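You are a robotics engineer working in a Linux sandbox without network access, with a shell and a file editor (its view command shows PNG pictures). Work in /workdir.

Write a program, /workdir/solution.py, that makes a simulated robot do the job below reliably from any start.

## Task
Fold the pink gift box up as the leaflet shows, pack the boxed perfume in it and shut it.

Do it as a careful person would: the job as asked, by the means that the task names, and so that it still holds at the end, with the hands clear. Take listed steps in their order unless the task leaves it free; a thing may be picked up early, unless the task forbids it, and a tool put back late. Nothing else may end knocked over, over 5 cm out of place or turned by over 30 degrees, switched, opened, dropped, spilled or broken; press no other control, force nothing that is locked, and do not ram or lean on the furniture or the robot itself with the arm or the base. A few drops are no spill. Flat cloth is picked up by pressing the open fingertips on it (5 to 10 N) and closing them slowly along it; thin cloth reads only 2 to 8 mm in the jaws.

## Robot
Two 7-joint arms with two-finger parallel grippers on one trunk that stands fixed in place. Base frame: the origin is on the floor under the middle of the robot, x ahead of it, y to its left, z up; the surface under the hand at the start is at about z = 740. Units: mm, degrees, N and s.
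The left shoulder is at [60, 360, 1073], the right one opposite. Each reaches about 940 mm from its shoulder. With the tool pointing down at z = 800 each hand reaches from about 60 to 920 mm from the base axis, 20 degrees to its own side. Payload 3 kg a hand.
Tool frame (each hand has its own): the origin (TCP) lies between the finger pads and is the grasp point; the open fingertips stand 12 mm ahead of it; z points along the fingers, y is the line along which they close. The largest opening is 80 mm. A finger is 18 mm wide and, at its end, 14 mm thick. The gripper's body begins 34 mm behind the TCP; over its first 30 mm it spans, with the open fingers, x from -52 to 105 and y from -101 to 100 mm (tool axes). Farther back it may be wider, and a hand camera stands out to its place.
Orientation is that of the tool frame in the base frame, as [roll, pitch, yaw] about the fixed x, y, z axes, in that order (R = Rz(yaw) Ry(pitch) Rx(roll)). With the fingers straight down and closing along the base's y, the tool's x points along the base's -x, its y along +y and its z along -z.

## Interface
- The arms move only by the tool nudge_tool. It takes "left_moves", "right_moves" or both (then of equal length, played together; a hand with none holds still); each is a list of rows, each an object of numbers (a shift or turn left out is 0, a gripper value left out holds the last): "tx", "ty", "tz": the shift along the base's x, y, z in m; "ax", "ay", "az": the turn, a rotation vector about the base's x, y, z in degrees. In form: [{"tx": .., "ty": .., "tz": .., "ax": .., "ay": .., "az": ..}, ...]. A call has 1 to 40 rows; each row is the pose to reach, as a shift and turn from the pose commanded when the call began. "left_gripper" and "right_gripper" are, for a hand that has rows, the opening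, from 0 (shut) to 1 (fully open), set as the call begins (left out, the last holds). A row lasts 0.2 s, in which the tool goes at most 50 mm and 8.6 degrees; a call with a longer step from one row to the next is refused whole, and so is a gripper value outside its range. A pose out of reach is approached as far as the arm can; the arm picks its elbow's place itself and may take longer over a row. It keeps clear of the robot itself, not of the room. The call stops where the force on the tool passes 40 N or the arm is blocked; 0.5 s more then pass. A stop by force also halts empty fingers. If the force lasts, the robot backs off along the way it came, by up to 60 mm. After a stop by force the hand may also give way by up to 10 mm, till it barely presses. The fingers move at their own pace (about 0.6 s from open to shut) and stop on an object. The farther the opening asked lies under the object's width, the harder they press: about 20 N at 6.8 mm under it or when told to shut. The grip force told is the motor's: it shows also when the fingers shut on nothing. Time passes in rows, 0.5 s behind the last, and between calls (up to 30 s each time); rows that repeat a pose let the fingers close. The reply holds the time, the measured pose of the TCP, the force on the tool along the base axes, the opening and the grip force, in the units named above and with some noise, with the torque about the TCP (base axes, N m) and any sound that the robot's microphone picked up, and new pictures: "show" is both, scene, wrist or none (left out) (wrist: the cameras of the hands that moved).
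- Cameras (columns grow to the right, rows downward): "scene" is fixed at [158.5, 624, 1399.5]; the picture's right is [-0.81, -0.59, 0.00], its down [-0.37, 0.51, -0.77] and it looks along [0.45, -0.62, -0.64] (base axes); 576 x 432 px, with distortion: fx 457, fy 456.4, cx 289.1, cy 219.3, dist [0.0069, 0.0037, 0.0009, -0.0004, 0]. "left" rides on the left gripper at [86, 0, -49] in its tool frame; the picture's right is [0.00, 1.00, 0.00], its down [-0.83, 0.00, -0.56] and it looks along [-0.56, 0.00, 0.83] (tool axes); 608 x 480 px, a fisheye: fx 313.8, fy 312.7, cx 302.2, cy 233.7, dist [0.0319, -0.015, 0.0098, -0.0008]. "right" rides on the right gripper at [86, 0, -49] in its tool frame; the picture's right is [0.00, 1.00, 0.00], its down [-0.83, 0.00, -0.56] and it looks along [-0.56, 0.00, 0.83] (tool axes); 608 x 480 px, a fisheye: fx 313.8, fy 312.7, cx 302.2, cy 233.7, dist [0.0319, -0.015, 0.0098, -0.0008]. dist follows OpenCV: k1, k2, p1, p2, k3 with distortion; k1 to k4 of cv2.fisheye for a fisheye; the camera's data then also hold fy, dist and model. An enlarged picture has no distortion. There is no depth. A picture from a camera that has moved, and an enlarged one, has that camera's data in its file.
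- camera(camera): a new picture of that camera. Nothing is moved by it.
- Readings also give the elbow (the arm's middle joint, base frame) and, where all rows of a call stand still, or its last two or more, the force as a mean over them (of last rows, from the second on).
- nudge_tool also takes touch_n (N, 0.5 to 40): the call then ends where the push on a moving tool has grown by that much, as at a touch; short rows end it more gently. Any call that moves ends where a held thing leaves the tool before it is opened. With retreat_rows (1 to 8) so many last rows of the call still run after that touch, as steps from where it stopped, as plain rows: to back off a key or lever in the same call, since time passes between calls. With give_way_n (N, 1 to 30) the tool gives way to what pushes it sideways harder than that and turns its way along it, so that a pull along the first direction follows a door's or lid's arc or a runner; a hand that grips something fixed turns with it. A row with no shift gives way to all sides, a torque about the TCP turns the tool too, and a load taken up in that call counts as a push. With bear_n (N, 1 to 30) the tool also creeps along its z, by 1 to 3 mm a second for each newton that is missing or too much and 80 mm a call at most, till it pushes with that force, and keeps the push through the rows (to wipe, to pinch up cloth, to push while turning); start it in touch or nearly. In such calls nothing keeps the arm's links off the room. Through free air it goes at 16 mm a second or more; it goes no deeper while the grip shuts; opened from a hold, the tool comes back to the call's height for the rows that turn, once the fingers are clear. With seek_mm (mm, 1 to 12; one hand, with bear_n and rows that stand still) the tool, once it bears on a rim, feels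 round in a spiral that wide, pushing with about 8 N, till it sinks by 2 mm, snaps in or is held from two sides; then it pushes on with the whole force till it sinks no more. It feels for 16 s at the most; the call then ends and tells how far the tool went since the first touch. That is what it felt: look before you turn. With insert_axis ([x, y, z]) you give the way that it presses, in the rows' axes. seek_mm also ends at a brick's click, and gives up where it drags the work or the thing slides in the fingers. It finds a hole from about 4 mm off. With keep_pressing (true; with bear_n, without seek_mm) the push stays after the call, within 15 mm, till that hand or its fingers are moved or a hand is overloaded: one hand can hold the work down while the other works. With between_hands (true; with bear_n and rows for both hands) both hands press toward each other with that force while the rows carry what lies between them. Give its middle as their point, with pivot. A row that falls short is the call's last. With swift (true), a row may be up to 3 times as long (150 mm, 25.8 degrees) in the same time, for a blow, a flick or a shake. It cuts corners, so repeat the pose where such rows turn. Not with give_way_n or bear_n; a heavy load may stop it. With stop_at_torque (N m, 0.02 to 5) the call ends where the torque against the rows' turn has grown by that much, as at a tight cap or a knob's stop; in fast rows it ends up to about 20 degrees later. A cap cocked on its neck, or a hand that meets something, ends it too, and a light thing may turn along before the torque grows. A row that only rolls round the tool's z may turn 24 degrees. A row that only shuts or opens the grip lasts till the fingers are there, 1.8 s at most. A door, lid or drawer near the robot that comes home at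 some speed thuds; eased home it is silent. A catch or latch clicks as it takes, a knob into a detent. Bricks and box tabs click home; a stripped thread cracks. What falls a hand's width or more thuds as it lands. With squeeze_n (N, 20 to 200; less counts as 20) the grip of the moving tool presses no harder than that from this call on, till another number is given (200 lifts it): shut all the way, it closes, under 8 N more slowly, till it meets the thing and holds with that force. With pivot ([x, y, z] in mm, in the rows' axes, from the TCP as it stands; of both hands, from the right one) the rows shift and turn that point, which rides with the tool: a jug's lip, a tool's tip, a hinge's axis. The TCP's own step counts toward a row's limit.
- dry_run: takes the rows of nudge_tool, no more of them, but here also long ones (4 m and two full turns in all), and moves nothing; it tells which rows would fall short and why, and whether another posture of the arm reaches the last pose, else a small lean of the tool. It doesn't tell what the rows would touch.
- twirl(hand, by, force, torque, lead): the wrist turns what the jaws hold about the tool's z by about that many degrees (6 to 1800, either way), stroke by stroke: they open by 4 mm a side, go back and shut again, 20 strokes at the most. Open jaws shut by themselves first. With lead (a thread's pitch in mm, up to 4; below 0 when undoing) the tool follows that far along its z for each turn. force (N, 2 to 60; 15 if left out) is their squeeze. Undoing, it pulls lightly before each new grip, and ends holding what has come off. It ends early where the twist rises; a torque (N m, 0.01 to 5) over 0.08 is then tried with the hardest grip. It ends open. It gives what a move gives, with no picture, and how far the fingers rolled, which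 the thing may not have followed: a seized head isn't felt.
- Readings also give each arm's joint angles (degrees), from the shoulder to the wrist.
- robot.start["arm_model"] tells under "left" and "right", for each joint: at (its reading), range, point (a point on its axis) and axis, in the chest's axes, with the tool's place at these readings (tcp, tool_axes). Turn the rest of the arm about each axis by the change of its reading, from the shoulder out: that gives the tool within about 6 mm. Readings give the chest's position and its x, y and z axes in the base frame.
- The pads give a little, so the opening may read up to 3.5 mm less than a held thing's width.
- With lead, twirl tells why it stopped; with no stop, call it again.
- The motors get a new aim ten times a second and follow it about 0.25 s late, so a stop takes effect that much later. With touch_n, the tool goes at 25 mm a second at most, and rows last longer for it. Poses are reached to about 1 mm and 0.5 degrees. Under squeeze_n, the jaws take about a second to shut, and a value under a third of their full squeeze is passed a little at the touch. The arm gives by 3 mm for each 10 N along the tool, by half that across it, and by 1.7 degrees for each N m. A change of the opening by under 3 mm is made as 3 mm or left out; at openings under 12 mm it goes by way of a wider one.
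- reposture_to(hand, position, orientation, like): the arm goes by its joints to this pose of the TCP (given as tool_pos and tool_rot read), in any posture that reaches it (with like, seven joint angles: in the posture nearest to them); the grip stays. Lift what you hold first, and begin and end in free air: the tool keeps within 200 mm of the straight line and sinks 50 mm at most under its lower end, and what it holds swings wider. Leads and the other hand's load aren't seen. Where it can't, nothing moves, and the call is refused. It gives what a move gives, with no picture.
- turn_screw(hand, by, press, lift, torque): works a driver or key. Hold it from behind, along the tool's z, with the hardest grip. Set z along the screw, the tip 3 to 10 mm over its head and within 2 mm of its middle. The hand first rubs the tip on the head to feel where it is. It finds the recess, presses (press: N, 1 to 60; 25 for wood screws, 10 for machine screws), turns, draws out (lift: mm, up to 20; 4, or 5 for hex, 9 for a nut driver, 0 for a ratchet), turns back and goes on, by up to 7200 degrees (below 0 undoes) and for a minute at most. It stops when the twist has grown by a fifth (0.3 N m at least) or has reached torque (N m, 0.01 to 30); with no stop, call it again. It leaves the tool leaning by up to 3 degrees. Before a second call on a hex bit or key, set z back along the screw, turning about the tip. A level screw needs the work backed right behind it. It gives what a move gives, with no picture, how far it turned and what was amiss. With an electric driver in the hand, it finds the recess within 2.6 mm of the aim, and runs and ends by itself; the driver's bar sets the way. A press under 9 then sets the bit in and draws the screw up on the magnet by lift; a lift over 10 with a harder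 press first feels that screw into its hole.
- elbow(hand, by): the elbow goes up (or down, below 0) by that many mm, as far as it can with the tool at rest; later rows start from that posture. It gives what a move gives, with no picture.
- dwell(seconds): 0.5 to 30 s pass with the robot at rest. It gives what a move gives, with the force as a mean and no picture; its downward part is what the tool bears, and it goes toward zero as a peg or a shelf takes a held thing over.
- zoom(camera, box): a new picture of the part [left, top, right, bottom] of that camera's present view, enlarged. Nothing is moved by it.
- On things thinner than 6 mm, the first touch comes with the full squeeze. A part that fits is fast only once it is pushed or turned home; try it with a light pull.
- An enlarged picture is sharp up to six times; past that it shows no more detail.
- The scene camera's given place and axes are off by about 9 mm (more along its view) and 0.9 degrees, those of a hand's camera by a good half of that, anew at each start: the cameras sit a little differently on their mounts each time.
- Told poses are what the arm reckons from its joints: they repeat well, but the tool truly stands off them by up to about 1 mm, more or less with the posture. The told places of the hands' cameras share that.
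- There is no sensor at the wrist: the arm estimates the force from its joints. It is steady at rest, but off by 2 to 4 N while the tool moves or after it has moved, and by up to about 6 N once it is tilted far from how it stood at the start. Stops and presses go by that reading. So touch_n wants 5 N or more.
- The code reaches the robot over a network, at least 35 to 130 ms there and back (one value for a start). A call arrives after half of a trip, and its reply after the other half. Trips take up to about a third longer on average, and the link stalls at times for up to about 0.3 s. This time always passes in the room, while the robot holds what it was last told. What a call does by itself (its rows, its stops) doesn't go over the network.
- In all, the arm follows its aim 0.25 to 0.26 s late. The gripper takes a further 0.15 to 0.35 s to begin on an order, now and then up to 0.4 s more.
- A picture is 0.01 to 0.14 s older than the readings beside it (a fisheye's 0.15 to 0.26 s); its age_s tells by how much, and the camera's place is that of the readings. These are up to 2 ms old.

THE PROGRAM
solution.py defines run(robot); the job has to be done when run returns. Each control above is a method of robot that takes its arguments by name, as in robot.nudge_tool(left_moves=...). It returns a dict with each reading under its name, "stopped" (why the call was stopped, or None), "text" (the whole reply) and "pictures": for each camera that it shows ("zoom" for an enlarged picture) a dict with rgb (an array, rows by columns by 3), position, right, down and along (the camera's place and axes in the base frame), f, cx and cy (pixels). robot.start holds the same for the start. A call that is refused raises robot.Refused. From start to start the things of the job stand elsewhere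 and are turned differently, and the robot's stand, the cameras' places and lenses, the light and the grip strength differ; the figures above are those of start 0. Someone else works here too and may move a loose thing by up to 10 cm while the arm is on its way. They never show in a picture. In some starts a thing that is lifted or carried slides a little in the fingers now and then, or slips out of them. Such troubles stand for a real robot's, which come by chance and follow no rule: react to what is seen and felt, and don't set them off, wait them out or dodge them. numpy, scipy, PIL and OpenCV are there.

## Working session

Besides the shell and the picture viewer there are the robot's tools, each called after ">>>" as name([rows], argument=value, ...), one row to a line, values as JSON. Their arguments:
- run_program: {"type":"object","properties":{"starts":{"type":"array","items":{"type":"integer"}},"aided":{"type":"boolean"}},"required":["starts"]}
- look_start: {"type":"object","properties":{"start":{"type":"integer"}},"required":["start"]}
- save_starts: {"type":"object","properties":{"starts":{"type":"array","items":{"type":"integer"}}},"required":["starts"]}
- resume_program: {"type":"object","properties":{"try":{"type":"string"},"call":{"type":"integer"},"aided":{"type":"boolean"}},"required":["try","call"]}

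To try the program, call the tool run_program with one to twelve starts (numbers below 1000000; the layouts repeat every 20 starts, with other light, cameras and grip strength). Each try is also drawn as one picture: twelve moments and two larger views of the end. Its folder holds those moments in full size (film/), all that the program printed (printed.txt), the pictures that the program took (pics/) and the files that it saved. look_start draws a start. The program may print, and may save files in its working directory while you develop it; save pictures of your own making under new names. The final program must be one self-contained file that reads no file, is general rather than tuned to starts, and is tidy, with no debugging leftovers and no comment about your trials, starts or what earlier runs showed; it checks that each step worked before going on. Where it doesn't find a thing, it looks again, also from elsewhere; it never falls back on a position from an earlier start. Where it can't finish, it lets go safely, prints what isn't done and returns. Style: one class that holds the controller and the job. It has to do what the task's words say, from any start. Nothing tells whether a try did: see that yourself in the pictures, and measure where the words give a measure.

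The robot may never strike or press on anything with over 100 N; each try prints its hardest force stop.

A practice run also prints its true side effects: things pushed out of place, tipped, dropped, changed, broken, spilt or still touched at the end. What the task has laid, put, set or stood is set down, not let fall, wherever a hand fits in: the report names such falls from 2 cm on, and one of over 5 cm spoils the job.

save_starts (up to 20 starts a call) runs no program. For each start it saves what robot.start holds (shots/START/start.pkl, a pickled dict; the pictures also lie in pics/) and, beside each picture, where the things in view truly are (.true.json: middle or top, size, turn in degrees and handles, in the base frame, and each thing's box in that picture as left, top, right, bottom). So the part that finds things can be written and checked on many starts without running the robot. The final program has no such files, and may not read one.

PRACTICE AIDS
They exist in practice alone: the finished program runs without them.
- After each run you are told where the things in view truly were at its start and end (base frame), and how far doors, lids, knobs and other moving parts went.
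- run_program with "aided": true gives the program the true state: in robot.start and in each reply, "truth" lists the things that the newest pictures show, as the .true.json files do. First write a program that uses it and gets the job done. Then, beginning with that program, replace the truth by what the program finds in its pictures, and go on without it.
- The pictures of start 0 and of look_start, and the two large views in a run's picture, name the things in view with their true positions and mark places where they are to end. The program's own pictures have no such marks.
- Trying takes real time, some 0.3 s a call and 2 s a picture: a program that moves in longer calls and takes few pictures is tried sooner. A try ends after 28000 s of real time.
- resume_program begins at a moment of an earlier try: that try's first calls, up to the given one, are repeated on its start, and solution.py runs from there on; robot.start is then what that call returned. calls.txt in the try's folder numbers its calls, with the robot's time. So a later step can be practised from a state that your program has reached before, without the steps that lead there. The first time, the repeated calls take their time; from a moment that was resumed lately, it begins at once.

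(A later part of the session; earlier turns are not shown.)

```bash
cd /workdir && sed -n 420,850p solution.py
```

```text
        self.go(side, [self.astride(side, 40, z) for z in (50, 50, 50, 50, 40, 30, 21)], 40)
        self.clicks = 0
        for opening in (32, 24, 17):
            self.go(side, [self.astride(side, opening, 21)] * 3, opening)
        for opening, force in ((10, 24), (9, 24), (11, 24), (8, 26), (10, 28), (9, 28), (8, 28)):
            if not self.clicks:
                press(opening, force)
        press(13, 22)
        self.go(side, [self.astride(side, 10, 21)] * 3, 24)
        self.fly(side, [self.shifted(side, z=75), self.shifted(side, x=side * 60, y=-20, z=130)], check=False)

    def fold_wing(self, side):
        """A level finger sweeps the wing round; the jaws then squeeze it flat on the upright lid."""
        def push(angle, along, gap=0):
            point = [side * (77 + along * cos(angle) + 1.5 * sin(angle)),
                     lid_y + gap - along * sin(angle) + 1.5 * cos(angle), 118]
            return self.at(point, self.level(side), (EDGE, -side * (20 + np.interp(angle, [75, 105], [BACK, 0])), TIP))

        def astride(opening, u=50):
            return self.at([side * u, lid_y + 2.5 - opening / 2, 118], self.level(side), (EDGE, 0, TIP))

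        wing = f'{SIDES[side]} lid wing'
        if self.holds.get(-side) != 'wall':
            self.hold_rim(-side)
        self.stand_by(side, level=True)
        lid_y = self.on_panel('lid', [0, 170, 0])[1]
        self.bent = {wing: 94}
        self.fly(side, [push(0, 90, 12), push(0, 42, 10)], 40)
        self.go(side, [push(angle, np.interp(angle, [75, 105], [42, 33])) for angle in np.linspace(-8, 130, 22)])
        for opening in (27, 11):
            self.go(side, [astride(opening)] * 3, opening)
        self.wait(4)
        self.go(side, [astride(27), astride(40), astride(40), astride(40), astride(40, 75), astride(40, 125)], 40)
        self.stand_by(side, level=True)
        self.look([side])
        return self.angles[wing] > 82

    def fold_flap(self):
        """Holds the flap upright and carries it back, so that the lid swings open under it."""
        def pinch(back, lean=0, along=30):
            point = [0, FLOOR_Y + LID * sin(back) - along * sin(lean), RIM + LID * cos(back) + along * cos(lean)]
            return self.at(point, hand(0, lean, -90))

        self.hold_rim(LEFT)
        self.stand_by(RIGHT, swivel=30)
        self.fly(RIGHT, [self.at([200, 20, 270], hand(0))])
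        start = 90 - self.angles['back wall'] - self.angles['lid']
        lean = np.clip(self.angles['tuck flap'] - start, -10, 33)
        self.bent = {'lid': -55, 'tuck flap': 73}
        self.fly(RIGHT, [self.above(pinch(start, lean, 90), 265), pinch(start, lean, 90), pinch(start, lean)], 40)
        self.grip(RIGHT, 0, squeeze_n=40)
        self.go(RIGHT, [pinch(*point) for point in np.linspace((start, lean), (94, 33), 13)])
        self.wait(5)
        self.go(RIGHT, [pinch(82, 30), pinch(70, 27), pinch(58, 25)])
        self.grip(RIGHT, 36)
        self.go(RIGHT, [self.shifted(RIGHT, y=-15, z=75)])
        self.stand_by(RIGHT)
        self.look([RIGHT])
        return self.angles['tuck flap'] > 40 and self.angles['lid'] < -35

    def pack_perfume(self):
        """The perfume travels just over the table and rises only beside the box."""
        def carry(*points):
            self.carry([self.at(point, hand(0), (0, 0, 0)) for point in points])

        self.hold_rim(LEFT)
        if self.is_perfume_at_box() and self.is_packed():
            return True
        self.grasp_perfume(15)
        x, y, _ = self.in_box_frame(self.carton_poses(self.perfume)[1][0])
        if x > 175:
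            carry((x, y, 9), (175, -40, 9), (160, -40, 45), (152, -40, 72))
        else:
            carry((x, y, 72))
        carry((min(x, 150), -40, 72), (30, -40, 72), (0, 2, 72))
        self.release(RIGHT)
        return self.is_packed()

    def is_packed(self):
        """Looks whether the perfume lies in the box and leaves room for the lid's wings and flap."""
        self.fly(RIGHT, [self.at([-15, -20, 145], hand(0))], 80)
        self.look_for_perfume()
        points = self.in_box_frame(self.edge_points(self.carton, self.perfume))
        return np.all((points > (-72, -44, -10)) & (points < (72, 58, RIM)))

    def is_perfume_at_box(self):
        return np.linalg.norm(self.perfume[:2] - self.place[:2]) < 90

    def shut_lid(self):
        """The lid is checked from low at the side, where a gap under it shows best."""
        self.stand_by(RIGHT)
        self.look([RIGHT])
        self.hold_rim(LEFT)
        if self.angles['lid'] < 0:
            self.raise_lid()
        self.tuck_lid()
        self.stand_by(RIGHT)
        self.fly(LEFT, [self.at([-230, 0, 85], self.level(LEFT))])
        self.wait(2)
        self.look(SIDES)
        self.stand_by(LEFT, level=True)
        return self.angles['lid'] > 86

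    def raise_lid(self):
        def push(angle, back=0, up=0):
            y, z = self.lid_face(angle, LID if angle < 0 else 88, 0)
            return self.at([0, y + 2 + back, z + up - 16 * (angle < 0)], hand(), (EDGE, 0, TIP))

        start = self.angles['lid']
        self.bent = {'lid': 7}
        self.fly(RIGHT, [self.above(push(start, 15), 225), push(start, 15)], 40)
        self.go(RIGHT, [push(angle) for angle in np.linspace(start, 45, 14)])
        self.wait(2)
        self.go(RIGHT, [push(30), push(15), push(0), push(0, 10, 75)])
        self.stand_by(RIGHT)
        self.look([RIGHT])

    def tuck_lid(self):
        """One finger tips the lid while the other bends the flap in, so that it passes inside the front wall."""
        def push(angle, along, lean=0, opening=40, off=CARD / 2):
            return self.at([0, *self.lid_face(angle, along, off)], hand(0, lean, 90), (0, -opening / 2, TIP))

        start = min(self.angles['lid'], 50)
        ready = push(start, 86, 0, 80, 20)
        self.fly(RIGHT, [self.above(ready, 215), ready], 80)
        self.check_rim(LEFT)
        self.bent = {'lid': 91, 'tuck flap': 88}
        self.go(RIGHT, [push(angle, np.interp(angle, [24, 53], [86, 91]), 0, 80)
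                        for angle in np.linspace(start, 53, 7)])
        self.go(RIGHT, [push(53, 91, 0, opening) for opening in (70, 55, 46, 46)], 46)
        self.go(RIGHT, [push(53, along, lean, 46) for along, lean in ((88, -8), (84, -14), (78, -16), (73, -15))])
        self.go(RIGHT, [push(angle, 68, 39 - angle) for angle in (54, 54, 54, 54, 57, 60, 63, 66, 69, 71)], 40, step=10)
        self.go(RIGHT, [push(72, 69, -24), push(73, 71, -16), push(74, 72, -8), push(75, 73), push(76, 73, 8),
                        push(77, 73, 15), push(77, 72, 18), push(77, 62, 17), push(77, 54, 15), push(77, 48, 13)])
        self.go(RIGHT, [push(angle, 48, 88.5 - angle, 40, 2.5) for angle in (80, 83, 86, 88)])
        self.bear(RIGHT, 12)
        self.release(LEFT)
        self.bear(RIGHT, 15)
        self.fly(RIGHT, [self.shifted(RIGHT, z=10), self.shifted(RIGHT, z=120)], check=False)

    # ------------------------------------------------------------------ holding things

    def press(self, side, point, axes, what, force=22, touch=(0, 0, TIP)):
        """Pins flat card to the table with the fingertips."""
        self.holds[side] = what
        self.go(side, [self.at([*point, z], axes, touch) for z in (45, 20, 10, 5, 2.5, 0.5, CARD - force / 4.5)])
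        self.bear(side, force, 0.6 * self.aim[side][1][:, 2] + [0, 0, -0.4])

    def bear(self, side, force, axis=(0, 0, -1)):
        self.go(side, [self.aim[side]] * 6, bear_n=force, insert_axis=unit(axis).tolist(), keep_pressing=True)

    def slide(self, spots, goal, tolerance):
        """Tells whether the box lies square at the goal; if not, a fingertip of each hand draws it that way."""
        def poses(places, heights):
            return {side: [(self.at([*spot, z], hand(), place=place)[0], turn([0, 0, SQUARE]) @ hand(outward(side)))
                           for place in places for z in heights] for side, spot in spots.items()}

        before = self.place
        self.move(poses([before], [170]), dict.fromkeys(SIDES, 0), free=True)
        self.look(SIDES)
        way = [*goal, SQUARE] - self.place
        if np.linalg.norm(way[:2]) < tolerance and abs(way[2]) < 6:
            return True
        if np.linalg.norm(self.place[:2] - before[:2]) < 70:
            self.move(poses([self.place], (45, 20, 10, 6, 4, 3, 2, 1, 0)))
            with suppress(InterruptedError):
                self.move(poses(self.place + np.outer([0.28, 0.56, 0.84, 1.12], way), [0]), step=7)
                self.place = self.place + way
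            self.move({side: [self.shifted(side, z=z) for z in (6, 15, 40)] for side in SIDES})
        return False

    def hold_panel(self, side):
        """Holds the box by the flat side wall and frees the other hand."""
        if self.holds.get(side) != 'panel':
            axes = hand(outward(side))
            self.fly(side, [self.at([side * 190, 0, 100], axes)], 66)
            self.press(side, [side * 184, 0], axes, 'panel')
            self.hand_over(-side)

    def hold_wall(self, side):
        """Holds the box by pinching the front wall and frees the other hand."""
        self.release(side)
        self.release(-side)
        self.stand_by(-side, side)
        self.look(SIDES)
        y = self.on_panel('front wall', [0, -95, 0])[1]
        self.fly(side, [self.wall_grasp(side, y, 70), self.wall_grasp(side, y), self.wall_grasp(side)], 40)
        self.holds[side] = 'wall'
        self.grip(side, 0, squeeze_n=40)
        if not 1 < self.opening(side) < 8:
            raise InterruptedError('the front wall is not between the fingers')
        self.angles['front wall'] = 90
        self.look([-side])

    def wall_grasp(self, side, y=-FLOOR_Y, back=0):
        return self.at([side * (48 + back * sin(25)), y, 33 + back * cos(25)], hand(outward(side), 25, outward(side)))

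    def hold_rim(self, side):
        """Holds the box with level fingers on a side wall, clear of the lid, and frees the other hand.

        The narrow rim creeps under the fingers, so every step sets them on it anew.
        """
        over = partial(self.over_rim, side)
        if self.holds.get(side) == 'rim':
            self.aim[side] = self.measured(side)
            self.fly(side, [self.above(self.aim[side], 86)] * 2)
        else:
            self.stand_by(side, level=True)
            self.fly(side, [over(110, 130), over(85, 100), over(70)], 58)
        self.holds[side] = 'rim'
        self.go(side, [over(z) for z in (70, 67, 64, 61, 59)])
        self.bear(side, 20)
        self.check_rim(side)
        if -side in self.holds:
            self.hand_over(-side)

    def over_rim(self, side, z, u=86):
        return self.at([side * u, -8, z], self.level(side), (-EDGE, 0, TIP))

    def check_rim(self, side):
        if abs(self.measured(side)[0][2] - self.over_rim(side, RIM)[0][2]) > 6:
            raise InterruptedError('the fingers are not on the rim')

    def hand_over(self, side):
        self.release(side)
        self.stand_by(side)
        self.look([side])

    def release(self, side):
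        what = self.holds.pop(side, None)
        if what == 'wall':
            self.grip(side, 30, check=False)
            self.fly(side, [self.shifted(side, side * 28, -4, 65), self.shifted(side, side * 60, -50, 90)], check=False)
        elif what == 'rim':
            self.fly(side, [self.shifted(side, z=25), self.shifted(side, side * 70, 0, 60)], check=False)
            self.stand_by(side, level=True)
        elif what == 'perfume':
            self.set_down()
        elif what:
            self.fly(side, [self.shifted(side, z=z) for z in (8, 13, 18, 24, 32, 45, 80)], check=False)

    def grasp_perfume(self, height):
        """Takes the perfume by its long sides, the fingertips that far above its underside."""
        def over(z):
            heading = (self.perfume[2] - SQUARE + 110) % 180 - 110
            return np.array([*self.perfume[:2], TABLE_Z + z + TIP]), turn([0, 0, SQUARE]) @ hand(heading)

        z = 130
        for _ in range(2 * TRIES):
            self.fly(RIGHT, [over(z)], 62 if self.is_perfume_at_box() else 76)
            self.look_for_perfume()
            miss = np.linalg.norm(over(z)[0] - self.aim[RIGHT][0])
            if z == 60 and miss < 6:
                break
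            z = 60 if miss < 30 else 130
        else:
            raise InterruptedError('the perfume does not stay in place')
        self.go(RIGHT, [over(45), over(height)], step=5, touch_n=20 if self.is_perfume_at_box() else 10)
        self.grip(RIGHT, 0, rows=7, squeeze_n=20)
        if not 26 < self.opening(RIGHT) < 50:
            raise InterruptedError('the perfume is not between the fingers')
        self.holds[RIGHT] = 'perfume'
        self.underside = np.array([0, 0, TIP + height])
        self.look_in_hand()

    def carry(self, path):
        """Brings the middle of the perfume's underside along a path, and makes up for a slide in the fingers."""
        def poses(points):
            return [(point - axes @ self.underside, axes) for point, axes in points]

        self.go(RIGHT, poses(path), step=25, carrying=True)
        self.look_in_hand()
        self.go(RIGHT, poses(path[-1:]), step=10, carrying=True)

    def set_down(self):
        """Lowers the perfume till it rests and lets it go. The first touch may be the hand's on the lid."""
        self.perfume[:2] = self.aim[RIGHT][0][:2]
        for force in (12, 8):
            if self.opening(RIGHT) > 26 and self.aim[RIGHT][0][2] > TABLE_Z + self.underside[2] + 7:
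                with suppress(InterruptedError):
                    self.go(RIGHT, [self.above(self.aim[RIGHT], self.underside[2] + 1)], step=5, touch_n=force)
        self.grip(RIGHT, self.opening(RIGHT) + 12, check=False)
        self.fly(RIGHT, [self.shifted(RIGHT, z=50), self.shifted(RIGHT, y=-22, z=115)], check=False)

    def let_go(self):
        """Opens both hands and takes them clear of the box, from wherever they are."""
        for side in sorted((RIGHT, LEFT), key=self.holds.__contains__):
            try:
                self.aim[side] = position, axes = self.measured(side)
                if side in self.holds:
                    self.release(side)
                elif position[2] < TABLE_Z + 230:
                    self.grip(side, min(self.opening(side) + 20, 80), check=False)
                    away = position - 60 * axes[:, 2], axes
                    self.fly(side, [away, self.above(away, 270)], step=20, check=False)
                self.stand_by(side, level=self.is_level(side))
            except (InterruptedError, self.robot.Refused) as reason:
                print(f'The {SIDES[side]} hand is not clear:', reason)

    # ------------------------------------------------------------------ places on the box

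    def box_axes(self):
        return turn([0, 0, self.place[2]])

    def at(self, point, axes, touch=(0, 0, TIP), place=None):
        """The tool's pose that brings `touch`, a point of the tool, to a point of the box's frame."""
        x, y, yaw = self.place if place is None else place
        spin = turn([0, 0, yaw])
        return [x, y, TABLE_Z] + spin @ (point - axes @ touch), spin @ axes

    def in_box_frame(self, points):
        return (points - [*self.place[:2], TABLE_Z]) @ self.box_axes()

    def astride(self, side, opening, z):
        """Jaws over a side wall, the outer pad on its outside."""
        return self.at([side * (WALL_X + 2 - opening / 2), 0, z], hand())

    def tipped_out(self, side, pose, angle):
        """A pose swung outward about the foot of a side wall."""
        foot = self.at([side * WALL_X, 0, 0], hand(), (0, 0, 0))[0]
        spin = turn(self.box_axes() @ [0, side * angle, 0])
        return foot + spin @ (pose[0] - foot), spin @ pose[1]

    def shifted(self, side, x=0, y=0, z=0):
        return self.aim[side][0] + self.box_axes() @ [x, y, z], self.aim[side][1]

    @staticmethod
    def above(pose, height):
        return np.array([*pose[0][:2], TABLE_Z + height]), pose[1]

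    @staticmethod
    def level(side):
        return hand(outward(-side), 78, outward(side))

    def fix(self, *names):
        """Notes that these creases are locked square."""
        self.angles.update(dict.fromkeys(names, 90.0))
        self.loose -= set(names)

    @staticmethod
    def panel_frames(angles):
        """For each panel, the turn and shift from the flat blank's middle plane into the box's frame."""
        frames = {None: (np.eye(3), np.array([0, 0, CARD / 2]))}
        spins = turn([np.multiply((*axis, 0), angles[name]) for name, (_, _, axis, _) in PANELS.items()])
        for (name, (parent, point, _, _)), spin in zip(PANELS.items(), spins):
            axes, shift = frames[parent]
            frames[name] = axes @ spin, shift + axes @ ((np.eye(3) - spin) @ (*point, 0))
        return frames

    def on_panel(self, name, point):
        axes, shift = self.panel_frames(self.angles)[name]
        return axes @ point + shift

    @staticmethod
    def wall_face(angle, along):
        """Distance from the middle and height of a point on the outside of the front or back wall."""
        return (FLOOR_Y + along * cos(angle) + CARD / 2 * sin(angle),
                CARD / 2 + along * sin(angle) - CARD / 2 * cos(angle))

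    @staticmethod
    def ear_face(side, wall, angle, along, z):
        """A point on the outside of an ear whose wall leans out as a folded wall does."""
        y = FLOOR_Y + 0.14 * (z - CARD / 2) - along * sin(angle) + CARD / 2 * cos(angle)
        return np.array([side * (85 + along * cos(angle) + CARD / 2 * sin(angle)), y if wall == 'back' else -y, z])

    @staticmethod
    def lid_face(angle, along, off):
        return FLOOR_Y - along * sin(angle) + off * cos(angle), RIM + along * cos(angle) + off * sin(angle)

    # ------------------------------------------------------------------ moving the arms

    def measured(self, side):
        angles = self.reading[f'{SIDES[side]}_tool_rot']
        return (np.array(self.reading[f'{SIDES[side]}_tool_pos'], float),
                Rotation.from_euler('xyz', angles, degrees=True).as_matrix())

    def opening(self, side):
        return self.reading[f'{SIDES[side]}_opening']

    def wait(self, seconds):
        self.note(self.robot.dwell(seconds=seconds))

    def go(self, side, path, opening=None, **options):
        self.move({side: path}, {} if opening is None else {side: opening}, **options)

    def fly(self, side, path, opening=None, **options):
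        """A move that ends in free air. The jaws may be slow to close, so they go first."""
        if opening is not None and opening < self.opening(side) - 15:
            self.grip(side, opening, rows=1)
        self.go(side, path, opening, free=True, **options)

    def grip(self, side, opening, rows=4, **options):
        self.go(side, [self.aim[side]] * rows, opening, **options)

    def move(self, paths, openings=None, step=40, turn_step=8, free=False, check=True, carrying=False, **options):
        """Takes the hands through their poses together."""
        rows = self.subdivide(paths, step, turn_step)
        while rows:
            batch, rows = rows[:BATCH], rows[BATCH:]
            stopped = self.send(batch, openings or {}, options)
            if stopped and (carrying or 'left the tool' not in stopped):
                raise InterruptedError(stopped)
            if stopped:
                # Card that springs off a finger is reported as a lost load; the path goes on from there.
                rest = batch[min(int(re.search(r'\d+', stopped).group()), len(batch) - 1):] + rows
                rows = self.subdivide({side: [row[side] for row in rest] for side in paths}, step, turn_step)
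        for side in paths:
            short = np.linalg.norm(self.measured(side)[0] - self.aim[side][0]) > 16
            if free or short:
                self.aim[side] = self.measured(side)
            if check and short:
                raise InterruptedError(f'the {SIDES[side]} hand fell short')

    def send(self, rows, openings, options):
        """Plays rows of poses in one call and returns why it was stopped, if it was."""
        arguments = {f'{SIDES[side]}_gripper': float(opening) / 80 for side, opening in openings.items()}
        for side in rows[0]:
            position, axes = self.aim[side]
            arguments[f'{SIDES[side]}_moves'] = [
                dict(zip(('tx', 'ty', 'tz', 'ax', 'ay', 'az'),
                         np.r_[(row[side][0] - position) / 1000, turn_between(axes, row[side][1])].tolist()))
                for row in rows]
        self.note(self.robot.nudge_tool(**arguments, **options))
        self.aim.update(rows[-1])
        if self.reading['stopped'] or 'bear_n' in options:
            for side in rows[0]:
                position, axes = self.measured(side)
                push = np.array(self.reading[f'{SIDES[side]}_wrist_force'])
                self.aim[side] = position - GIVE * (push + push @ axes[:, 2] * axes[:, 2]) / 2, axes
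        return self.reading['stopped']
```

```bash
cd /workdir && sed -n 850,1282p solution.py
```

```text
    def note(self, reading):
        self.reading = reading
        self.clicks += str(reading.get('heard')).count('click')

    def subdivide(self, paths, step, turn_step):
        rows, last = [], {side: self.aim[side] for side in paths}
        for index in range(max(map(len, paths.values()))):
            goal = {side: path[min(index, len(path) - 1)] for side, path in paths.items()}
            ways = {side: (goal[side][0] - last[side][0], turn_between(last[side][1], goal[side][1])) for side in paths}
            count = int(max(max(np.linalg.norm(shift) / step, np.linalg.norm(spin) / turn_step)
                            for shift, spin in ways.values()) - 1e-6) + 1
            rows += [{side: (last[side][0] + shift * part, turn(spin * part) @ last[side][1])
                      for side, (shift, spin) in ways.items()} for part in np.arange(1, count + 1) / count]
            last = goal
        return rows

    def stand_by(self, *sides, swivel=50, level=False, out=200):
        """Takes free hands to their side of the box, from where their cameras overlook it."""
        def pose(side):
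            return (self.at([side * 240, 0, 200], self.level(side), place=place) if level else
                    self.at([side * out, -20, 220], hand(-90 + 65 * side), place=place))

        def is_there(side):
            position, axes = self.aim[side] = self.measured(side)
            return (np.linalg.norm(position - pose(side)[0]) < 15
                    and np.linalg.norm(turn_between(axes, pose(side)[1])) < 8)

        place = np.clip(self.place, (430, 0, SQUARE - 12), (640, 140, SQUARE + 12))
        paths = {side: [pose(side)] * 2 for side in sides if not is_there(side) and level == self.is_level(side)}
        if paths:
            self.move(paths, dict.fromkeys(paths, 80), free=True)
        for side in sides:
            now = self.arm(side, self.reading[f'{SIDES[side]}_joint angles'])[3]
            if level != self.is_level(side) or not level and abs(now - swivel) > 20:
                clear = self.at([side * 250, -20, 290], hand(), place=place)[0]
                self.fly(side, [(clear, self.aim[side][1])])
                self.swing(side, (clear, pose(side)[1]), 25 if level else swivel)
                self.fly(side, [pose(side)] * 2, 80)

    def shoulder(self, side):
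        return np.add(self.robot.start['chest position'], self.robot.start['arm_model'][SIDES[side]]['point'][1])[:2]

    def is_level(self, side):
        return self.aim[side][1][2, 2] > -0.35

    def swing(self, side, pose, swivel):
        """Goes to a pose by the joints, in the roomiest posture whose elbow is swung out that far."""
        low, high = np.transpose(self.robot.start['arm_model'][SIDES[side]]['range'])

        def room(joints):
            miss = np.linalg.norm(self.arm(side, joints)[0] - pose[0])
            return min(*(joints - low), *(high - joints), joints[5] - 5) - miss

        guesses = [[-10, 20 + swivel / 2, 10 + swivel, 125, roll, 60, 0] for roll in (-90, 0, 80)]
        joints = max((self.solve_arm(side, guess, pose, swivel) for guess in guesses), key=room)
        self.reading = self.robot.reposture_to(
            hand=SIDES[side], position=pose[0].tolist(), like=joints.tolist(),
            orientation=Rotation.from_matrix(pose[1]).as_euler('xyz', degrees=True).tolist())
        self.aim[side] = self.measured(side)
        if self.reading['stopped']:
            raise InterruptedError(self.reading['stopped'])

    def arm(self, side, joints):
        """The tool's position and axes, its Jacobian and the elbow's outward swivel at these joint angles."""
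        model = self.robot.start['arm_model'][SIDES[side]]
        axes, shift, points, hinges = np.eye(3), np.array(self.robot.start['chest position']), [], []
        spins = turn(unit(model['axis']) * np.subtract(joints, model['at'])[:, None])
        for point, hinge, spin in zip(np.array(model['point']), unit(model['axis']), spins):
            points.append(axes @ point + shift)
            hinges.append(axes @ hinge)
            axes, shift = axes @ spin, shift + axes @ (point - spin @ point)
        position = axes @ model['tcp'] + shift
        jacobian = np.vstack([np.cross(hinges, position - points).T / 300, np.transpose(hinges)])
        reach, elbow = unit(points[5] - points[1]), points[3] - points[1]
        across = unit(np.cross(reach, [0, 0, 1]))
        swivel = np.degrees(np.arctan2(side * elbow @ across, elbow @ np.cross(across, reach)))
        return position, axes @ np.transpose(model['tool_axes']), jacobian, swivel

    def solve_arm(self, side, guess, pose, swivel):
        joints = np.array(guess, float)
        for _ in range(30):
            position, axes, jacobian, now = self.arm(side, joints)
            error = np.r_[np.degrees((pose[0] - position) / 300), turn_between(axes, pose[1]), swivel - now]
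            if np.linalg.norm(error) < 0.1:
                break
            jacobian = np.vstack([jacobian, [self.arm(side, joints + nudge)[3] - now for nudge in np.eye(7)]])
            change = jacobian.T @ np.linalg.solve(jacobian @ jacobian.T + 1e-4 * np.eye(7), error)
            joints += change * min(1, 17 / np.abs(change).max())
            if joints[5] < 0:
                joints[4:] = joints[4] + 180, -joints[5], joints[6] + 180
        joints[[4, 6]] = (joints[[4, 6]] + [180, 225]) % 360 - [180, 225]
        return joints

    # ------------------------------------------------------------------ looking

    def survey(self):
        """Looks at the table from several sides, learns how the cameras sit and chooses where to work."""
        def views(x, y, out, z, twist, lean=0):
            self.move({side: [(np.array([x, y - side * out, TABLE_Z + z]),
                               turn([0, 0, SQUARE]) @ hand(-90 + side * twist, lean, 90))] * 2 for side in SIDES},
                      dict.fromkeys(SIDES, 80), free=True)
            return self.pictures(SIDES)

        pictures = views(*next(self.viewpoints), 200, 330, 5, lean=15)
        for side in SIDES:
            self.swing(side, self.aim[side], 45)
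        flat = np.zeros(len(PANELS))
        spreads = np.r_[30, 30, 10, flat]
        self.mounts = {side: np.zeros(6) for side in SIDES}
        values = self.search_box(pictures, np.r_[WORK_PLACE, SQUARE, flat], 280, np.arange(-180, 180, 10))
        values = self.fit(pictures, self.blank, values, spreads, (16, 10))[0]
        x, y = np.clip(values[:2] + [30, 0], (450, 30), (580, 200))
        pictures += views(x, y, 200, 220, 85) + views(x - 20, y, 150, 150, 15)
        values, share = self.fit(pictures, self.blank, values, spreads, (20, 14, 8, 5, 3, 3), calibrate=True)
        self.perfume, perfume_share = self.match_perfume(pictures, (520, -100), 340)
        if share < 0.42 or perfume_share < 0.3:
            return False
        self.place = values[:3]
        self.choose_places(pictures, values)
        return True

    def choose_places(self, pictures, values):
        """Maps the bare table, and picks where to crease the blank, to fold the box and to set the perfume aside."""
        def roomy(footprint, wish, leeway):
            spots = self.grid(*leeway, 5)[:, :2] + wish
            spots = spots[spots[:, 0] > NEAREST]
            crowding = (30 - taken.query(spots[:, None] + footprint[:, :2], distance_upper_bound=30)[0]).clip(0)
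            return spots[np.argmin(np.sum(crowding ** 2, axis=1) / 10 + abs(spots - wish) @ [1, 3])]

        cells = self.grid(480, 560, 5) + [600, -20, TABLE_Z]
        bare = np.max([self.sample(cv2.blur(picture['wood'], (5, 5)), self.project(picture, cells))
                       for picture in pictures], axis=0) > 0.7
        own = cKDTree(np.vstack([self.face_points(values), self.edge_points(self.carton, self.perfume)])[:, :2])
        taken = cKDTree(cells[~bare & (own.query(cells[:, :2])[0] > 28), :2])
        self.bench = roomy(self.face_points(np.r_[18, 0, SQUARE, values[3:]]), WORK_PLACE, (120, 40))
        self.work_place = roomy(self.grid(120, 200, 20) + [75, 0, 0], (WORK_PLACE[0], self.bench[1]), (100, 0))
        self.parking = roomy(self.grid(60, 40, 20), self.work_place - [0, 370], (150, 10))

    def pictures(self, sides):
        self.wait(0.5)
        return [self.prepare(self.robot.camera(camera=SIDES[side])['pictures'][SIDES[side]], side) for side in sides]

    def look(self, sides, resting='floor'):
        """Brings the box's place and angles up to date. The panel `resting` lies on the table."""
        pictures = self.pictures(sides)
        self.resting = resting
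        self.loose |= set(self.bent)
        expected, before = (np.r_[self.place, list({**self.angles, **bent}.values())] for bent in (self.bent, {}))
        matches = [self.match_box(pictures, expected)]
        if matches[0][1] < (0.33 if self.holds else 0.5):
            matches += [self.match_box(pictures, self.search_box(pictures, guess, reach, np.arange(-40, 41, 5)))
                        for guess, reach in ((expected, 130), (before, 180))]
        values, share = max(matches, key=lambda match: match[1])
        if share < 0.24:
            raise InterruptedError('the box is not in sight')
        shift = np.linalg.norm((values[:3] - self.place) * [1, 1, 2])
        self.angles, self.bent = dict(zip(PANELS, values[3:])), {}
        if shift > 8 or not all(map(self.is_level, sides)):     # a level camera judges distance poorly
            self.place = values[:3]
        if shift > 16 and self.holds:
            raise InterruptedError('the box has slipped')

    def look_again(self):
        free = [side for side in SIDES if side not in self.holds]
        for side in free:
            self.stand_by(side, level=self.is_level(side))
        self.look(free)

    def look_for_perfume(self):
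        """Looks from where the right hand is, and then from other sides, as its glossy top may glare."""
        for view in (None, (-110, -290, -90), (0, -470, 0), (0, -130, -25), (120, -330, 30)):
            if view:
                x, y = self.work_place + view[:2]
                pose = np.array([max(x, 400), y, TABLE_Z + 240]), turn([0, 0, SQUARE]) @ hand(view[2])
                self.fly(RIGHT, [self.above(self.aim[RIGHT], 240), pose], 80)
            values, share = self.match_perfume(self.pictures([RIGHT]), self.perfume, 400 if view else 150)
            if share > 0.36:
                self.perfume = values
                return
        raise InterruptedError('the perfume is not in sight')

    def look_in_hand(self):
        """Sees how the perfume lies between the fingers."""
        pictures = self.pictures([RIGHT])
        if self.opening(RIGHT) < 26:
            raise InterruptedError('the perfume has slipped out')
        position, axes = self.measured(RIGHT)
        x, y, z = position + axes @ self.underside
        pitch, roll, height = POSTURES[int(self.opening(RIGHT) < 38)]
        guess = [x, y, np.degrees(np.arctan2(axes[1, 0], axes[0, 0])), pitch, roll, z - TABLE_Z + height]
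        values, share = self.fit_perfume(pictures, guess, (10, 10, 3, 10, 0, 10), (45, 30, 22, 15, 9, 6, 4, 3))
        if share > 0.36:
            self.perfume = values
            self.underside = ([*values[:2], self.edge_points(self.carton, values)[:, 2].min()] - position) @ axes

    # ------------------------------------------------------------------ pictures

    @staticmethod
    def prepare(picture, side):
        """Adds maps of the colours that matter, with the colour cast taken out by the table's wood."""
        smooth = cv2.GaussianBlur(picture['rgb'].astype(np.float32), (0, 0), 0.8) + 8
        red, blue = (np.log(smooth[..., index] / smooth[..., 1]) for index in (0, 2))
        table = (blue < -0.17) & (red > 0.03) & (red < 0.33)
        cast = [np.median(red[table]) - 0.18, 0, np.median(blue[table]) + 0.28] if table.mean() > 0.03 else [0, 0, 0]
        smooth, red, blue = smooth / np.exp(cast), red - cast[0], blue - cast[2]
        pink = np.clip((red + 0.65 * blue - 0.11) / 0.12, 0, 1) * (blue > -0.22) * (blue < 0.17)
        wood = (blue < -0.17) & (blue > -0.42) & (abs(red + 0.65 * blue) < 0.09)
        green = np.clip(-20 * red, 0, 1) * (blue < 0.15) * (smooth[..., 1] > 16)
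        unprinted = partial(cv2.morphologyEx, op=cv2.MORPH_CLOSE, kernel=np.ones((7, 7)))
        return dict(picture, side=side, tones=np.log(np.moveaxis(smooth, 2, 0)), wood=wood * 1.0,
                    pink=pink - wood, pink_shade=smooth @ [0.78, -1.41, 0.63],
                    green=unprinted(green - wood - pink), green_shade=unprinted(smooth @ [-1, 0.6, 0.4]))

    @staticmethod
    def sample(image, pixels):
        return map_coordinates(image, [pixels[..., 1], pixels[..., 0]], order=1)

    def camera(self, picture, mount=None):
        """The camera's place and axes, corrected for how it sits on its mount."""
        mount = self.mounts[picture['side']] if mount is None else mount
        axes = np.transpose([picture['right'], picture['down'], picture['along']])
        return picture['position'] + axes @ mount[:3], axes @ turn(mount[3:])

    def project(self, picture, points, mount=None):
        eye, axes = self.camera(picture, mount)
        x, y, z = np.moveaxis((points - eye) @ axes, -1, 0)
        off_axis = np.arctan2(np.hypot(x, y), z).clip(0, 1.6)
        scale = off_axis * np.polyval([*picture['dist'][::-1], 1], off_axis ** 2) / (np.hypot(x, y) + 1e-9)
        return np.stack([picture['cx'] + picture['f'] * scale * x, picture['cy'] + picture['fy'] * scale * y], -1)

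    def find_edges(self, picture, colour, pixels, normals, reach):
        """How far along each normal the colour ends, and how clearly (0 to 1)."""
        steps = np.arange(-reach - 3, reach + 3.1, 0.5)
        lines = pixels[:, None] + steps[:, None] * normals[:, None]
        shade = self.sample(picture[f'{colour}_shade'], lines)
        inside = self.sample(picture[colour], lines)[:, :-12] > (0.5 if colour == 'pink' else -np.inf)
        fall = (shade[:, 3:-9] - shade[:, 9:-3]).clip(0)
        best = np.argmax(fall * inside * np.exp(-0.5 * (steps[6:-6] / reach) ** 2), axis=1).clip(1, fall.shape[1] - 2)
        index = np.arange(len(best))
        before, peak, after = (fall[index, best + shift] for shift in (-1, 0, 1))
        offsets = steps[best + 6] + ((after - before) / (4 * (2 * peak - before - after).clip(1e-3))).clip(-0.5, 0.5)
        share = peak / np.maximum(abs(shade[index, best]), abs(shade[index, best + 12])).clip(12)
        return offsets, np.clip((share - 0.22) / 0.2, 0, 1) * inside[index, best] * (peak >= np.maximum(before, after))

    # ------------------------------------------------------------------ matching shapes to pictures

    @staticmethod
    def make_shape(colour, outlines, thickness, is_coloured, poses):
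        """Convex slabs, given by their bounding planes and by points along their edges."""
        planes, edges = [], []
        for part, outline in enumerate(outlines):
            corners = np.c_[outline, np.zeros(len(outline))]
            planes += [(0, 0, way, thickness / 2, part, True) for way in (-1, 1)]
            for start, end in zip(corners, np.roll(corners, -1, axis=0)):
                normal, half = np.cross(unit(end - start), [0, 0, 1]), np.array([0, 0, thickness / 2])
                planes.append((*normal, normal @ start, part, is_coloured(part, start, end)))
                for first, last in ((start + half, end + half), (start - half, end - half),
                                    (start - half, start + half)):
                    count = int(np.linalg.norm(last - first) / 6)
                    edges += [(*(first + (last - first) * (step + 0.5) / count), *unit(last - first), part)
                              for step in range(count)]
        planes, edges = np.array(planes), np.array(edges)
        return SimpleNamespace(colour=colour, poses=poses, normals=planes[:, :3], levels=planes[:, 3],
                               plane_parts=planes[:, 4].astype(int), coloured=np.r_[planes[:, 5], 0],
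                               points=edges[:, :3], tangents=edges[:, 3:6], parts=edges[:, 6].astype(int))

    @staticmethod
    def is_crease(part, start, end):
        name = list(PANELS)[part]
        return any(abs(np.cross([start, end] - np.r_[point, 0], [*axis, 0])).max() < 0.1
                   for child, (parent, point, axis, _) in PANELS.items() if parent and name in (child, parent))

    def panel_poses(self, values):
        """Each panel's turn and shift from the flat blank into the base frame, from the box's place and angles."""
        frames = self.panel_frames(dict(zip(PANELS, values[3:])))
        axes, shifts = (np.array([frames[name][item] for name in PANELS]) for item in (0, 1))
        spin = turn([0, 0, values[2]]) @ frames[self.resting][0].T
        return spin @ axes, (shifts - frames[self.resting][1]) @ spin.T + [*values[:2], TABLE_Z + CARD / 2]

    @staticmethod
    def carton_poses(values):
        axes = Rotation.from_euler('ZYX', values[2:5], degrees=True).as_matrix()
        return axes[None], np.array([[*values[:2], TABLE_Z + values[5]]])

    @staticmethod
    def edge_points(shape, values, chosen=slice(None)):
        axes, shifts = (item[shape.parts[chosen]] for item in shape.poses(values))
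        return np.einsum('nij,nj->ni', axes, shape.points[chosen]) + shifts

    def face_points(self, values):
        return np.array([axes @ point + shift
                         for (*_, outline), axes, shift in zip(PANELS.values(), *self.panel_poses(values))
                         for point in self.grid(200, 260, 20)
                         if cv2.pointPolygonTest(np.float32(outline), point[:2], False) > 0])

    def trace(self, picture, shape, values):
        """The edge points in sight: their numbers, pixels and normals, and at which the colour ends that way."""
        def first_hits(targets):
            slopes = normals @ (targets - eye).T + 1e-9
            ranges = gaps[:, None] / slopes
            entries = np.where(slopes < 0, ranges, 0)
            near = np.maximum.reduceat(entries, firsts)
            near[near > np.minimum.reduceat(np.where(slopes > 0, ranges, np.inf), firsts)] = np.inf
            nearest = near.min(axis=0)
            return np.where(nearest < np.inf, np.argmax(entries == nearest, axis=0), -1)

        eye = self.camera(picture)[0]
        axes, shifts = shape.poses(values)
        firsts = np.flatnonzero(np.diff(shape.plane_parts, prepend=-1))
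        normals = np.einsum('nij,nj->ni', axes[shape.plane_parts], shape.normals)
        gaps = shape.levels + np.sum(normals * (shifts[shape.plane_parts] - eye), axis=1)
        points = self.edge_points(shape, values)
        pixel_size = np.linalg.norm(points - eye, axis=1, keepdims=True) / picture['f']
        across = unit(np.cross(points - eye, np.einsum('nij,nj->ni', axes[shape.parts], shape.tangents))) * pixel_size
        close = np.array([first_hits(points + way * across) for way in (-0.01, 0.01)])
        pixels = self.project(picture, points)
        framed = np.all((pixels > 8) & (pixels < np.subtract(picture['wood'].shape[::-1], 9)), axis=1)
        chosen = np.flatnonzero((close[0] != close[1]) & framed)
        wide = np.array([first_hits(points[chosen] + way * across[chosen]) for way in (-2, 2)])
        colours = shape.coloured[wide]
        ending = (colours[0] != colours[1]) & np.all(colours == shape.coloured[close[:, chosen]], axis=0)
        shown = ending | colours.all(axis=0) & (np.sum(normals[wide[0]] * normals[wide[1]], axis=1) < 0.7)
        ways = np.where(colours[0, :, None], across[chosen], -across[chosen])
        outward_normals = unit(self.project(picture, points[chosen] + ways) - pixels[chosen])
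        return chosen[shown], pixels[chosen][shown], outward_normals[shown], ending[shown]

    def fit(self, pictures, shape, guess, spreads, reaches, calibrate=False):
        """Draws a shape's edges on to those in the pictures. Returns its values and the share of edges found."""
        def pixels_at(picture, tried, chosen):
            mount = tried[-12:].reshape(2, 6)[int(picture['side'] == RIGHT)]
            return self.project(picture, self.edge_points(shape, tried[:-12], chosen), mount)

        values = np.r_[guess, self.mounts[LEFT], self.mounts[RIGHT]]
        likely = np.r_[guess, np.zeros(12)]
        spreads = np.r_[spreads, np.tile(MOUNT_SPREADS, 2) * calibrate]
        free = np.flatnonzero(spreads)
        for reach in reaches:
            rows = []
            for picture in pictures:
                *traced, ending = self.trace(picture, shape, values[:-12])
                chosen, pixels, normals = (item[ending] for item in traced)
                slopes = [np.sum((pixels_at(picture, values + nudge, chosen) - pixels) * normals, axis=1) / 0.01
                          for nudge in 0.01 * np.eye(len(values))[free]]
                rows.append(np.column_stack([*self.find_edges(picture, shape.colour, pixels, normals, reach), *slopes]))
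            offsets, clarity, *slopes = np.vstack(rows).T
            slopes, change = np.array(slopes), np.zeros(len(free))
            for tolerance in np.linspace(reach, reach / 2, 6):
                weights = clarity / (1 + ((offsets - change @ slopes) / tolerance) ** 2) ** 2 / (1.5 + reach / 3) ** 2
                change = np.linalg.solve(weights * slopes @ slopes.T + np.diag(spreads[free] ** -2),
                                         weights * slopes @ offsets + (likely - values)[free] / spreads[free] ** 2)
            values[free] += change
            self.mounts = dict(zip(SIDES, values[-12:].reshape(2, 6)))
        return values[:-12].copy(), np.sum(clarity * (abs(offsets - change @ slopes) < 1.5)) / max(len(offsets), 25)

    def likeness(self, pictures, values, gap):
        """Scores a pose of the box by the pink that it covers and by the edges that the pictures show or lack."""
        total = 0.0
        for picture in pictures:
            corners = np.int32(8 * self.project(picture, self.edge_points(self.blank, values)))
            covered = np.zeros(picture['pink'].shape, np.uint8)
            for part in range(len(PANELS)):
                cv2.fillConvexPoly(covered, cv2.convexHull(corners[self.blank.parts == part]), 1, shift=3)
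            total += picture['pink'][covered > 0].sum() / 60
            _, pixels, normals, ending = self.trace(picture, self.blank, values)
            beside = np.array([pixels - gap * normals, pixels + gap * normals])
            inside, outside = self.sample(picture['pink'], beside)
            contrast = np.linalg.norm([np.subtract(*self.sample(tone, beside)) for tone in picture['tones']], axis=0)
            edge = np.clip(contrast / (0.2 + gap / 50), 0, 1)
            total += np.sum(np.where(ending, inside * np.where(inside > 0, edge - 0.5, 0.7),
                                     np.minimum(inside, outside).clip(0) * (edge - 0.4) * (gap < 4) / 2))
        return total

    def search(self, pictures, colour, points, middle, reach, turns, weights=1):
        """The place (x, y, yaw) within reach of `middle` where most of a body's points show its colour."""
        shifts = self.grid(reach, reach, 2.5 + reach / 20)[:, None] + [*middle[:2], 0]
        bodies = (points @ turn([0, 0, yaw]).T + shifts for yaw in turns)
        scores = np.array([sum(self.sample(picture[colour], self.project(picture, body)) * weights
                               for picture in pictures).sum(axis=1) for body in bodies])
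        best_turn, best_shift = np.unravel_index(scores.argmax(), scores.shape)
        return np.array([*shifts[best_shift, 0, :2], turns[best_turn]])

    def search_box(self, pictures, values, reach, turns):
        points = self.face_points(np.r_[0, 0, 0, values[3:]])
        return np.r_[self.search(pictures, 'pink', points, values, reach, values[2] + turns), values[3:]]

    def match_box(self, pictures, values):
        """Fits the box's place and angles, trying every way that a crease just bent may have come to rest."""
        for gap, reaches in ((7, (14, 9, 6)), (2.5, (5, 3, 3))):
            for name, expected in self.bent.items():
                angles = dict(zip(PANELS, values[3:]))
                tries = [(np.r_[values[:3], list({**angles, **fold}.values())], abs(fold[name] - expected) / 20)
                         for fold in self.folds(name, 0.6 * gap)]
                values = max(tries, key=lambda tried: self.likeness(pictures, tried[0], gap) - tried[1])[0]
            spreads = np.r_[15, 15, 6, 4 * np.isin(list(PANELS), list(self.loose))]
            values, share = self.fit(pictures, self.blank, values, spreads, reaches)
        return values, share

    @staticmethod
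    def folds(name, step):
        """The ways a crease may stand. A side wall may be straight, rolled and sprung back, or locked."""
        if 'outer' not in name:
            most, least = 105 if 'wing' in name else 92, -94 if name == 'lid' else -4
            return [{name: angle} for angle in np.arange(most, least, -step)]
        names = name, name.replace('outer wall', 'wall top'), name.replace('outer', 'inner')
        shapes = [(angle, *rest) for angle in np.arange(0, 80, step) for rest in ((0, 0), (40, 63))] + [(90, 90, 90)]
        return [dict(zip(names, shape)) for shape in shapes]

    def match_perfume(self, pictures, middle, reach):
        """The perfume's best fitting pose within reach of a point, and the share of its edges that are found."""
        points = self.grid(72, 36, 9) + [0, 0, TABLE_Z + PERFUME[2]]
        weights = np.where(np.all(abs(points[:, :2]) < np.divide(PERFUME[:2], 2), axis=1), 1, -0.3)
        spot = self.search(pictures, 'green', points[::2], middle, reach, np.arange(0, 180, 15.0), weights[::2])
        x, y, yaw = self.search(pictures, 'green', points, spot, 18, spot[2] + np.arange(-15, 16, 3), weights)
        fits = [self.fit_perfume(pictures, [x + along * cos(yaw), y + along * sin(yaw), yaw, *posture],
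                                 (20, 20, 15, 1, 0, 2), (14, 9, 6, 4, 3))
                for posture in POSTURES for along in range(-24, 25, 8)]
        return max(fits, key=lambda fit: fit[1] - 0.25 * sin(fit[0][4]))

    def fit_perfume(self, pictures, guess, spreads, reaches):
        values, share = self.fit(pictures, self.carton, guess, spreads, reaches)
        (axes,), (middle,) = self.carton_poses(values)
        body = self.grid(45, 12, 6) @ axes.T + middle
        green = max(self.sample(picture['green'], self.project(picture, body)).mean() for picture in pictures)
        return values, share * np.interp(green, [-0.5, 0, 0.3], [0, 0.75, 1])

    @staticmethod
    def grid(x, y, step):
        return np.mgrid[-x:x + 0.1:step, -y:y + 0.1:step, :1].reshape(3, -1).T


def run(robot):
    GiftBoxPacker(robot).run()
```

View /workdir/view/seq.png

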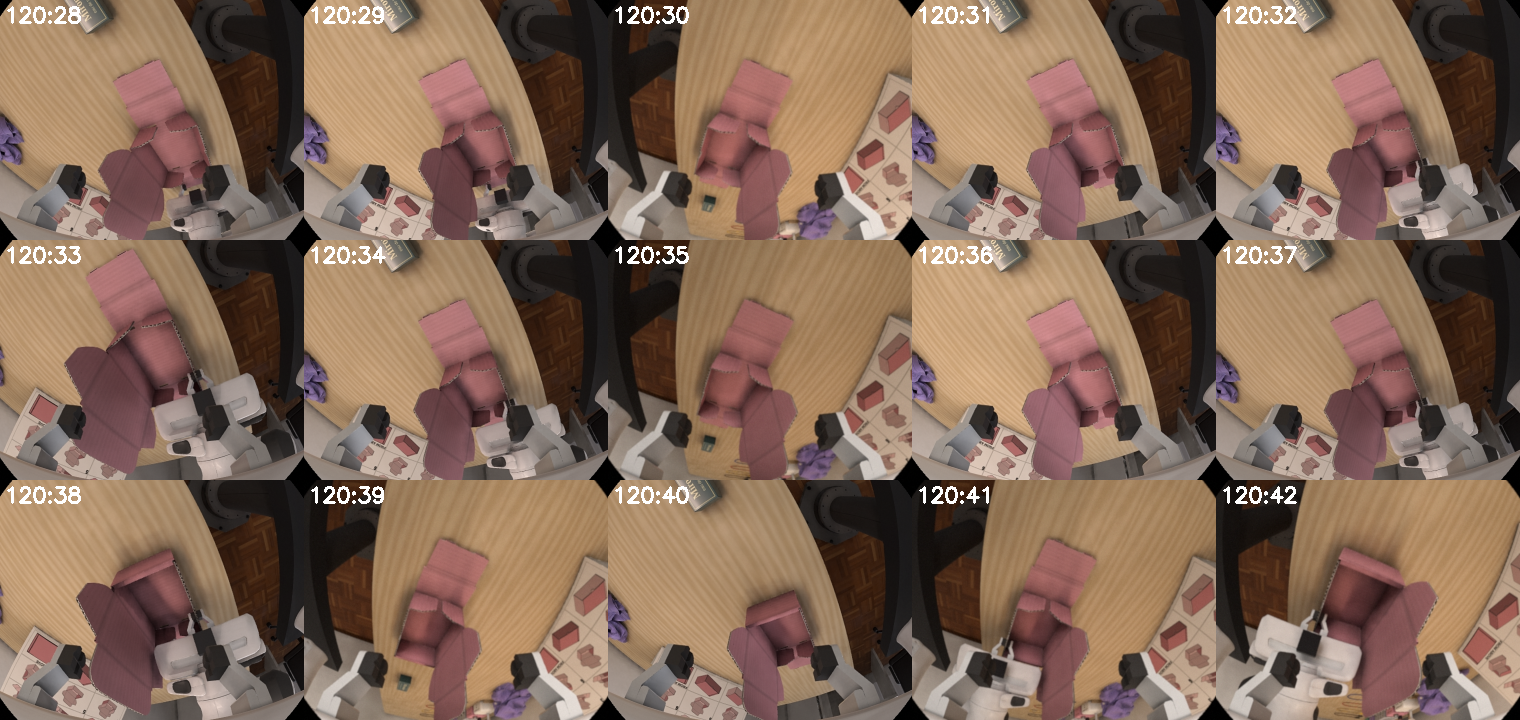

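```bash
cd /workdir && for d in runs/05[12]_start*; do cmp -s $d/solution.py solution.py && s=same || s=DIFF; echo "$d $s calls=$(wc -l < $d/calls.txt) t=$(tail -1 $d/calls.txt | cut -d' ' -f2) pics=$(ls $d/pics | grep -c png) :: $(tr '\n' '|' < $d/printed.txt)"; done
```

```text
runs/051_start130 same calls=399 t=724.6 pics=59 :: The perfume is packed and the box is shut.|
runs/051_start131 same calls=382 t=667.5 pics=55 :: The perfume is packed and the box is shut.|
runs/051_start132 same calls=390 t=700.8 pics=59 :: The perfume is packed and the box is shut.|
runs/051_start133 same calls=403 t=718.9 pics=59 :: The perfume is packed and the box is shut.|
runs/051_start134 same calls=381 t=671.4 pics=57 :: The perfume is packed and the box is shut.|
runs/051_start135 same calls=396 t=731.9 pics=57 :: The perfume is packed and the box is shut.|
runs/051_start136 same calls=396 t=696.1 pics=59 :: The perfume is packed and the box is shut.|
runs/051_start137 same calls=393 t=693.2 pics=57 :: The perfume is packed and the box is shut.|
runs/051_start138 same calls=396 t=702.2 pics=59 :: The perfume is packed and the box is shut.|
runs/051_start139 same calls=399 t=696.3 pics=59 :: The perfume is packed and the box is shut.|
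runs/052_start120 same calls=465 t=824.8 pics=60 :: The perfume is packed and the box is shut.|
runs/052_start121 same calls=390 t=696.8 pics=57 :: The perfume is packed and the box is shut.|
runs/052_start122 same calls=402 t=698.0 pics=59 :: The perfume is packed and the box is shut.|
runs/052_start123 same calls=403 t=717.7 pics=61 :: The perfume is packed and the box is shut.|
runs/052_start124 same calls=396 t=728.0 pics=57 :: The perfume is packed and the box is shut.|
runs/052_start125 same calls=394 t=684.0 pics=57 :: The perfume is packed and the box is shut.|
runs/052_start126 same calls=385 t=703.0 pics=57 :: The perfume is packed and the box is shut.|
runs/052_start127 same calls=405 t=700.9 pics=62 :: The perfume is packed and the box is shut.|
runs/052_start128 same calls=398 t=731.6 pics=57 :: The perfume is packed and the box is shut.|
runs/052_start129 same calls=380 t=668.8 pics=55 :: The perfume is packed and the box is shut.|
```

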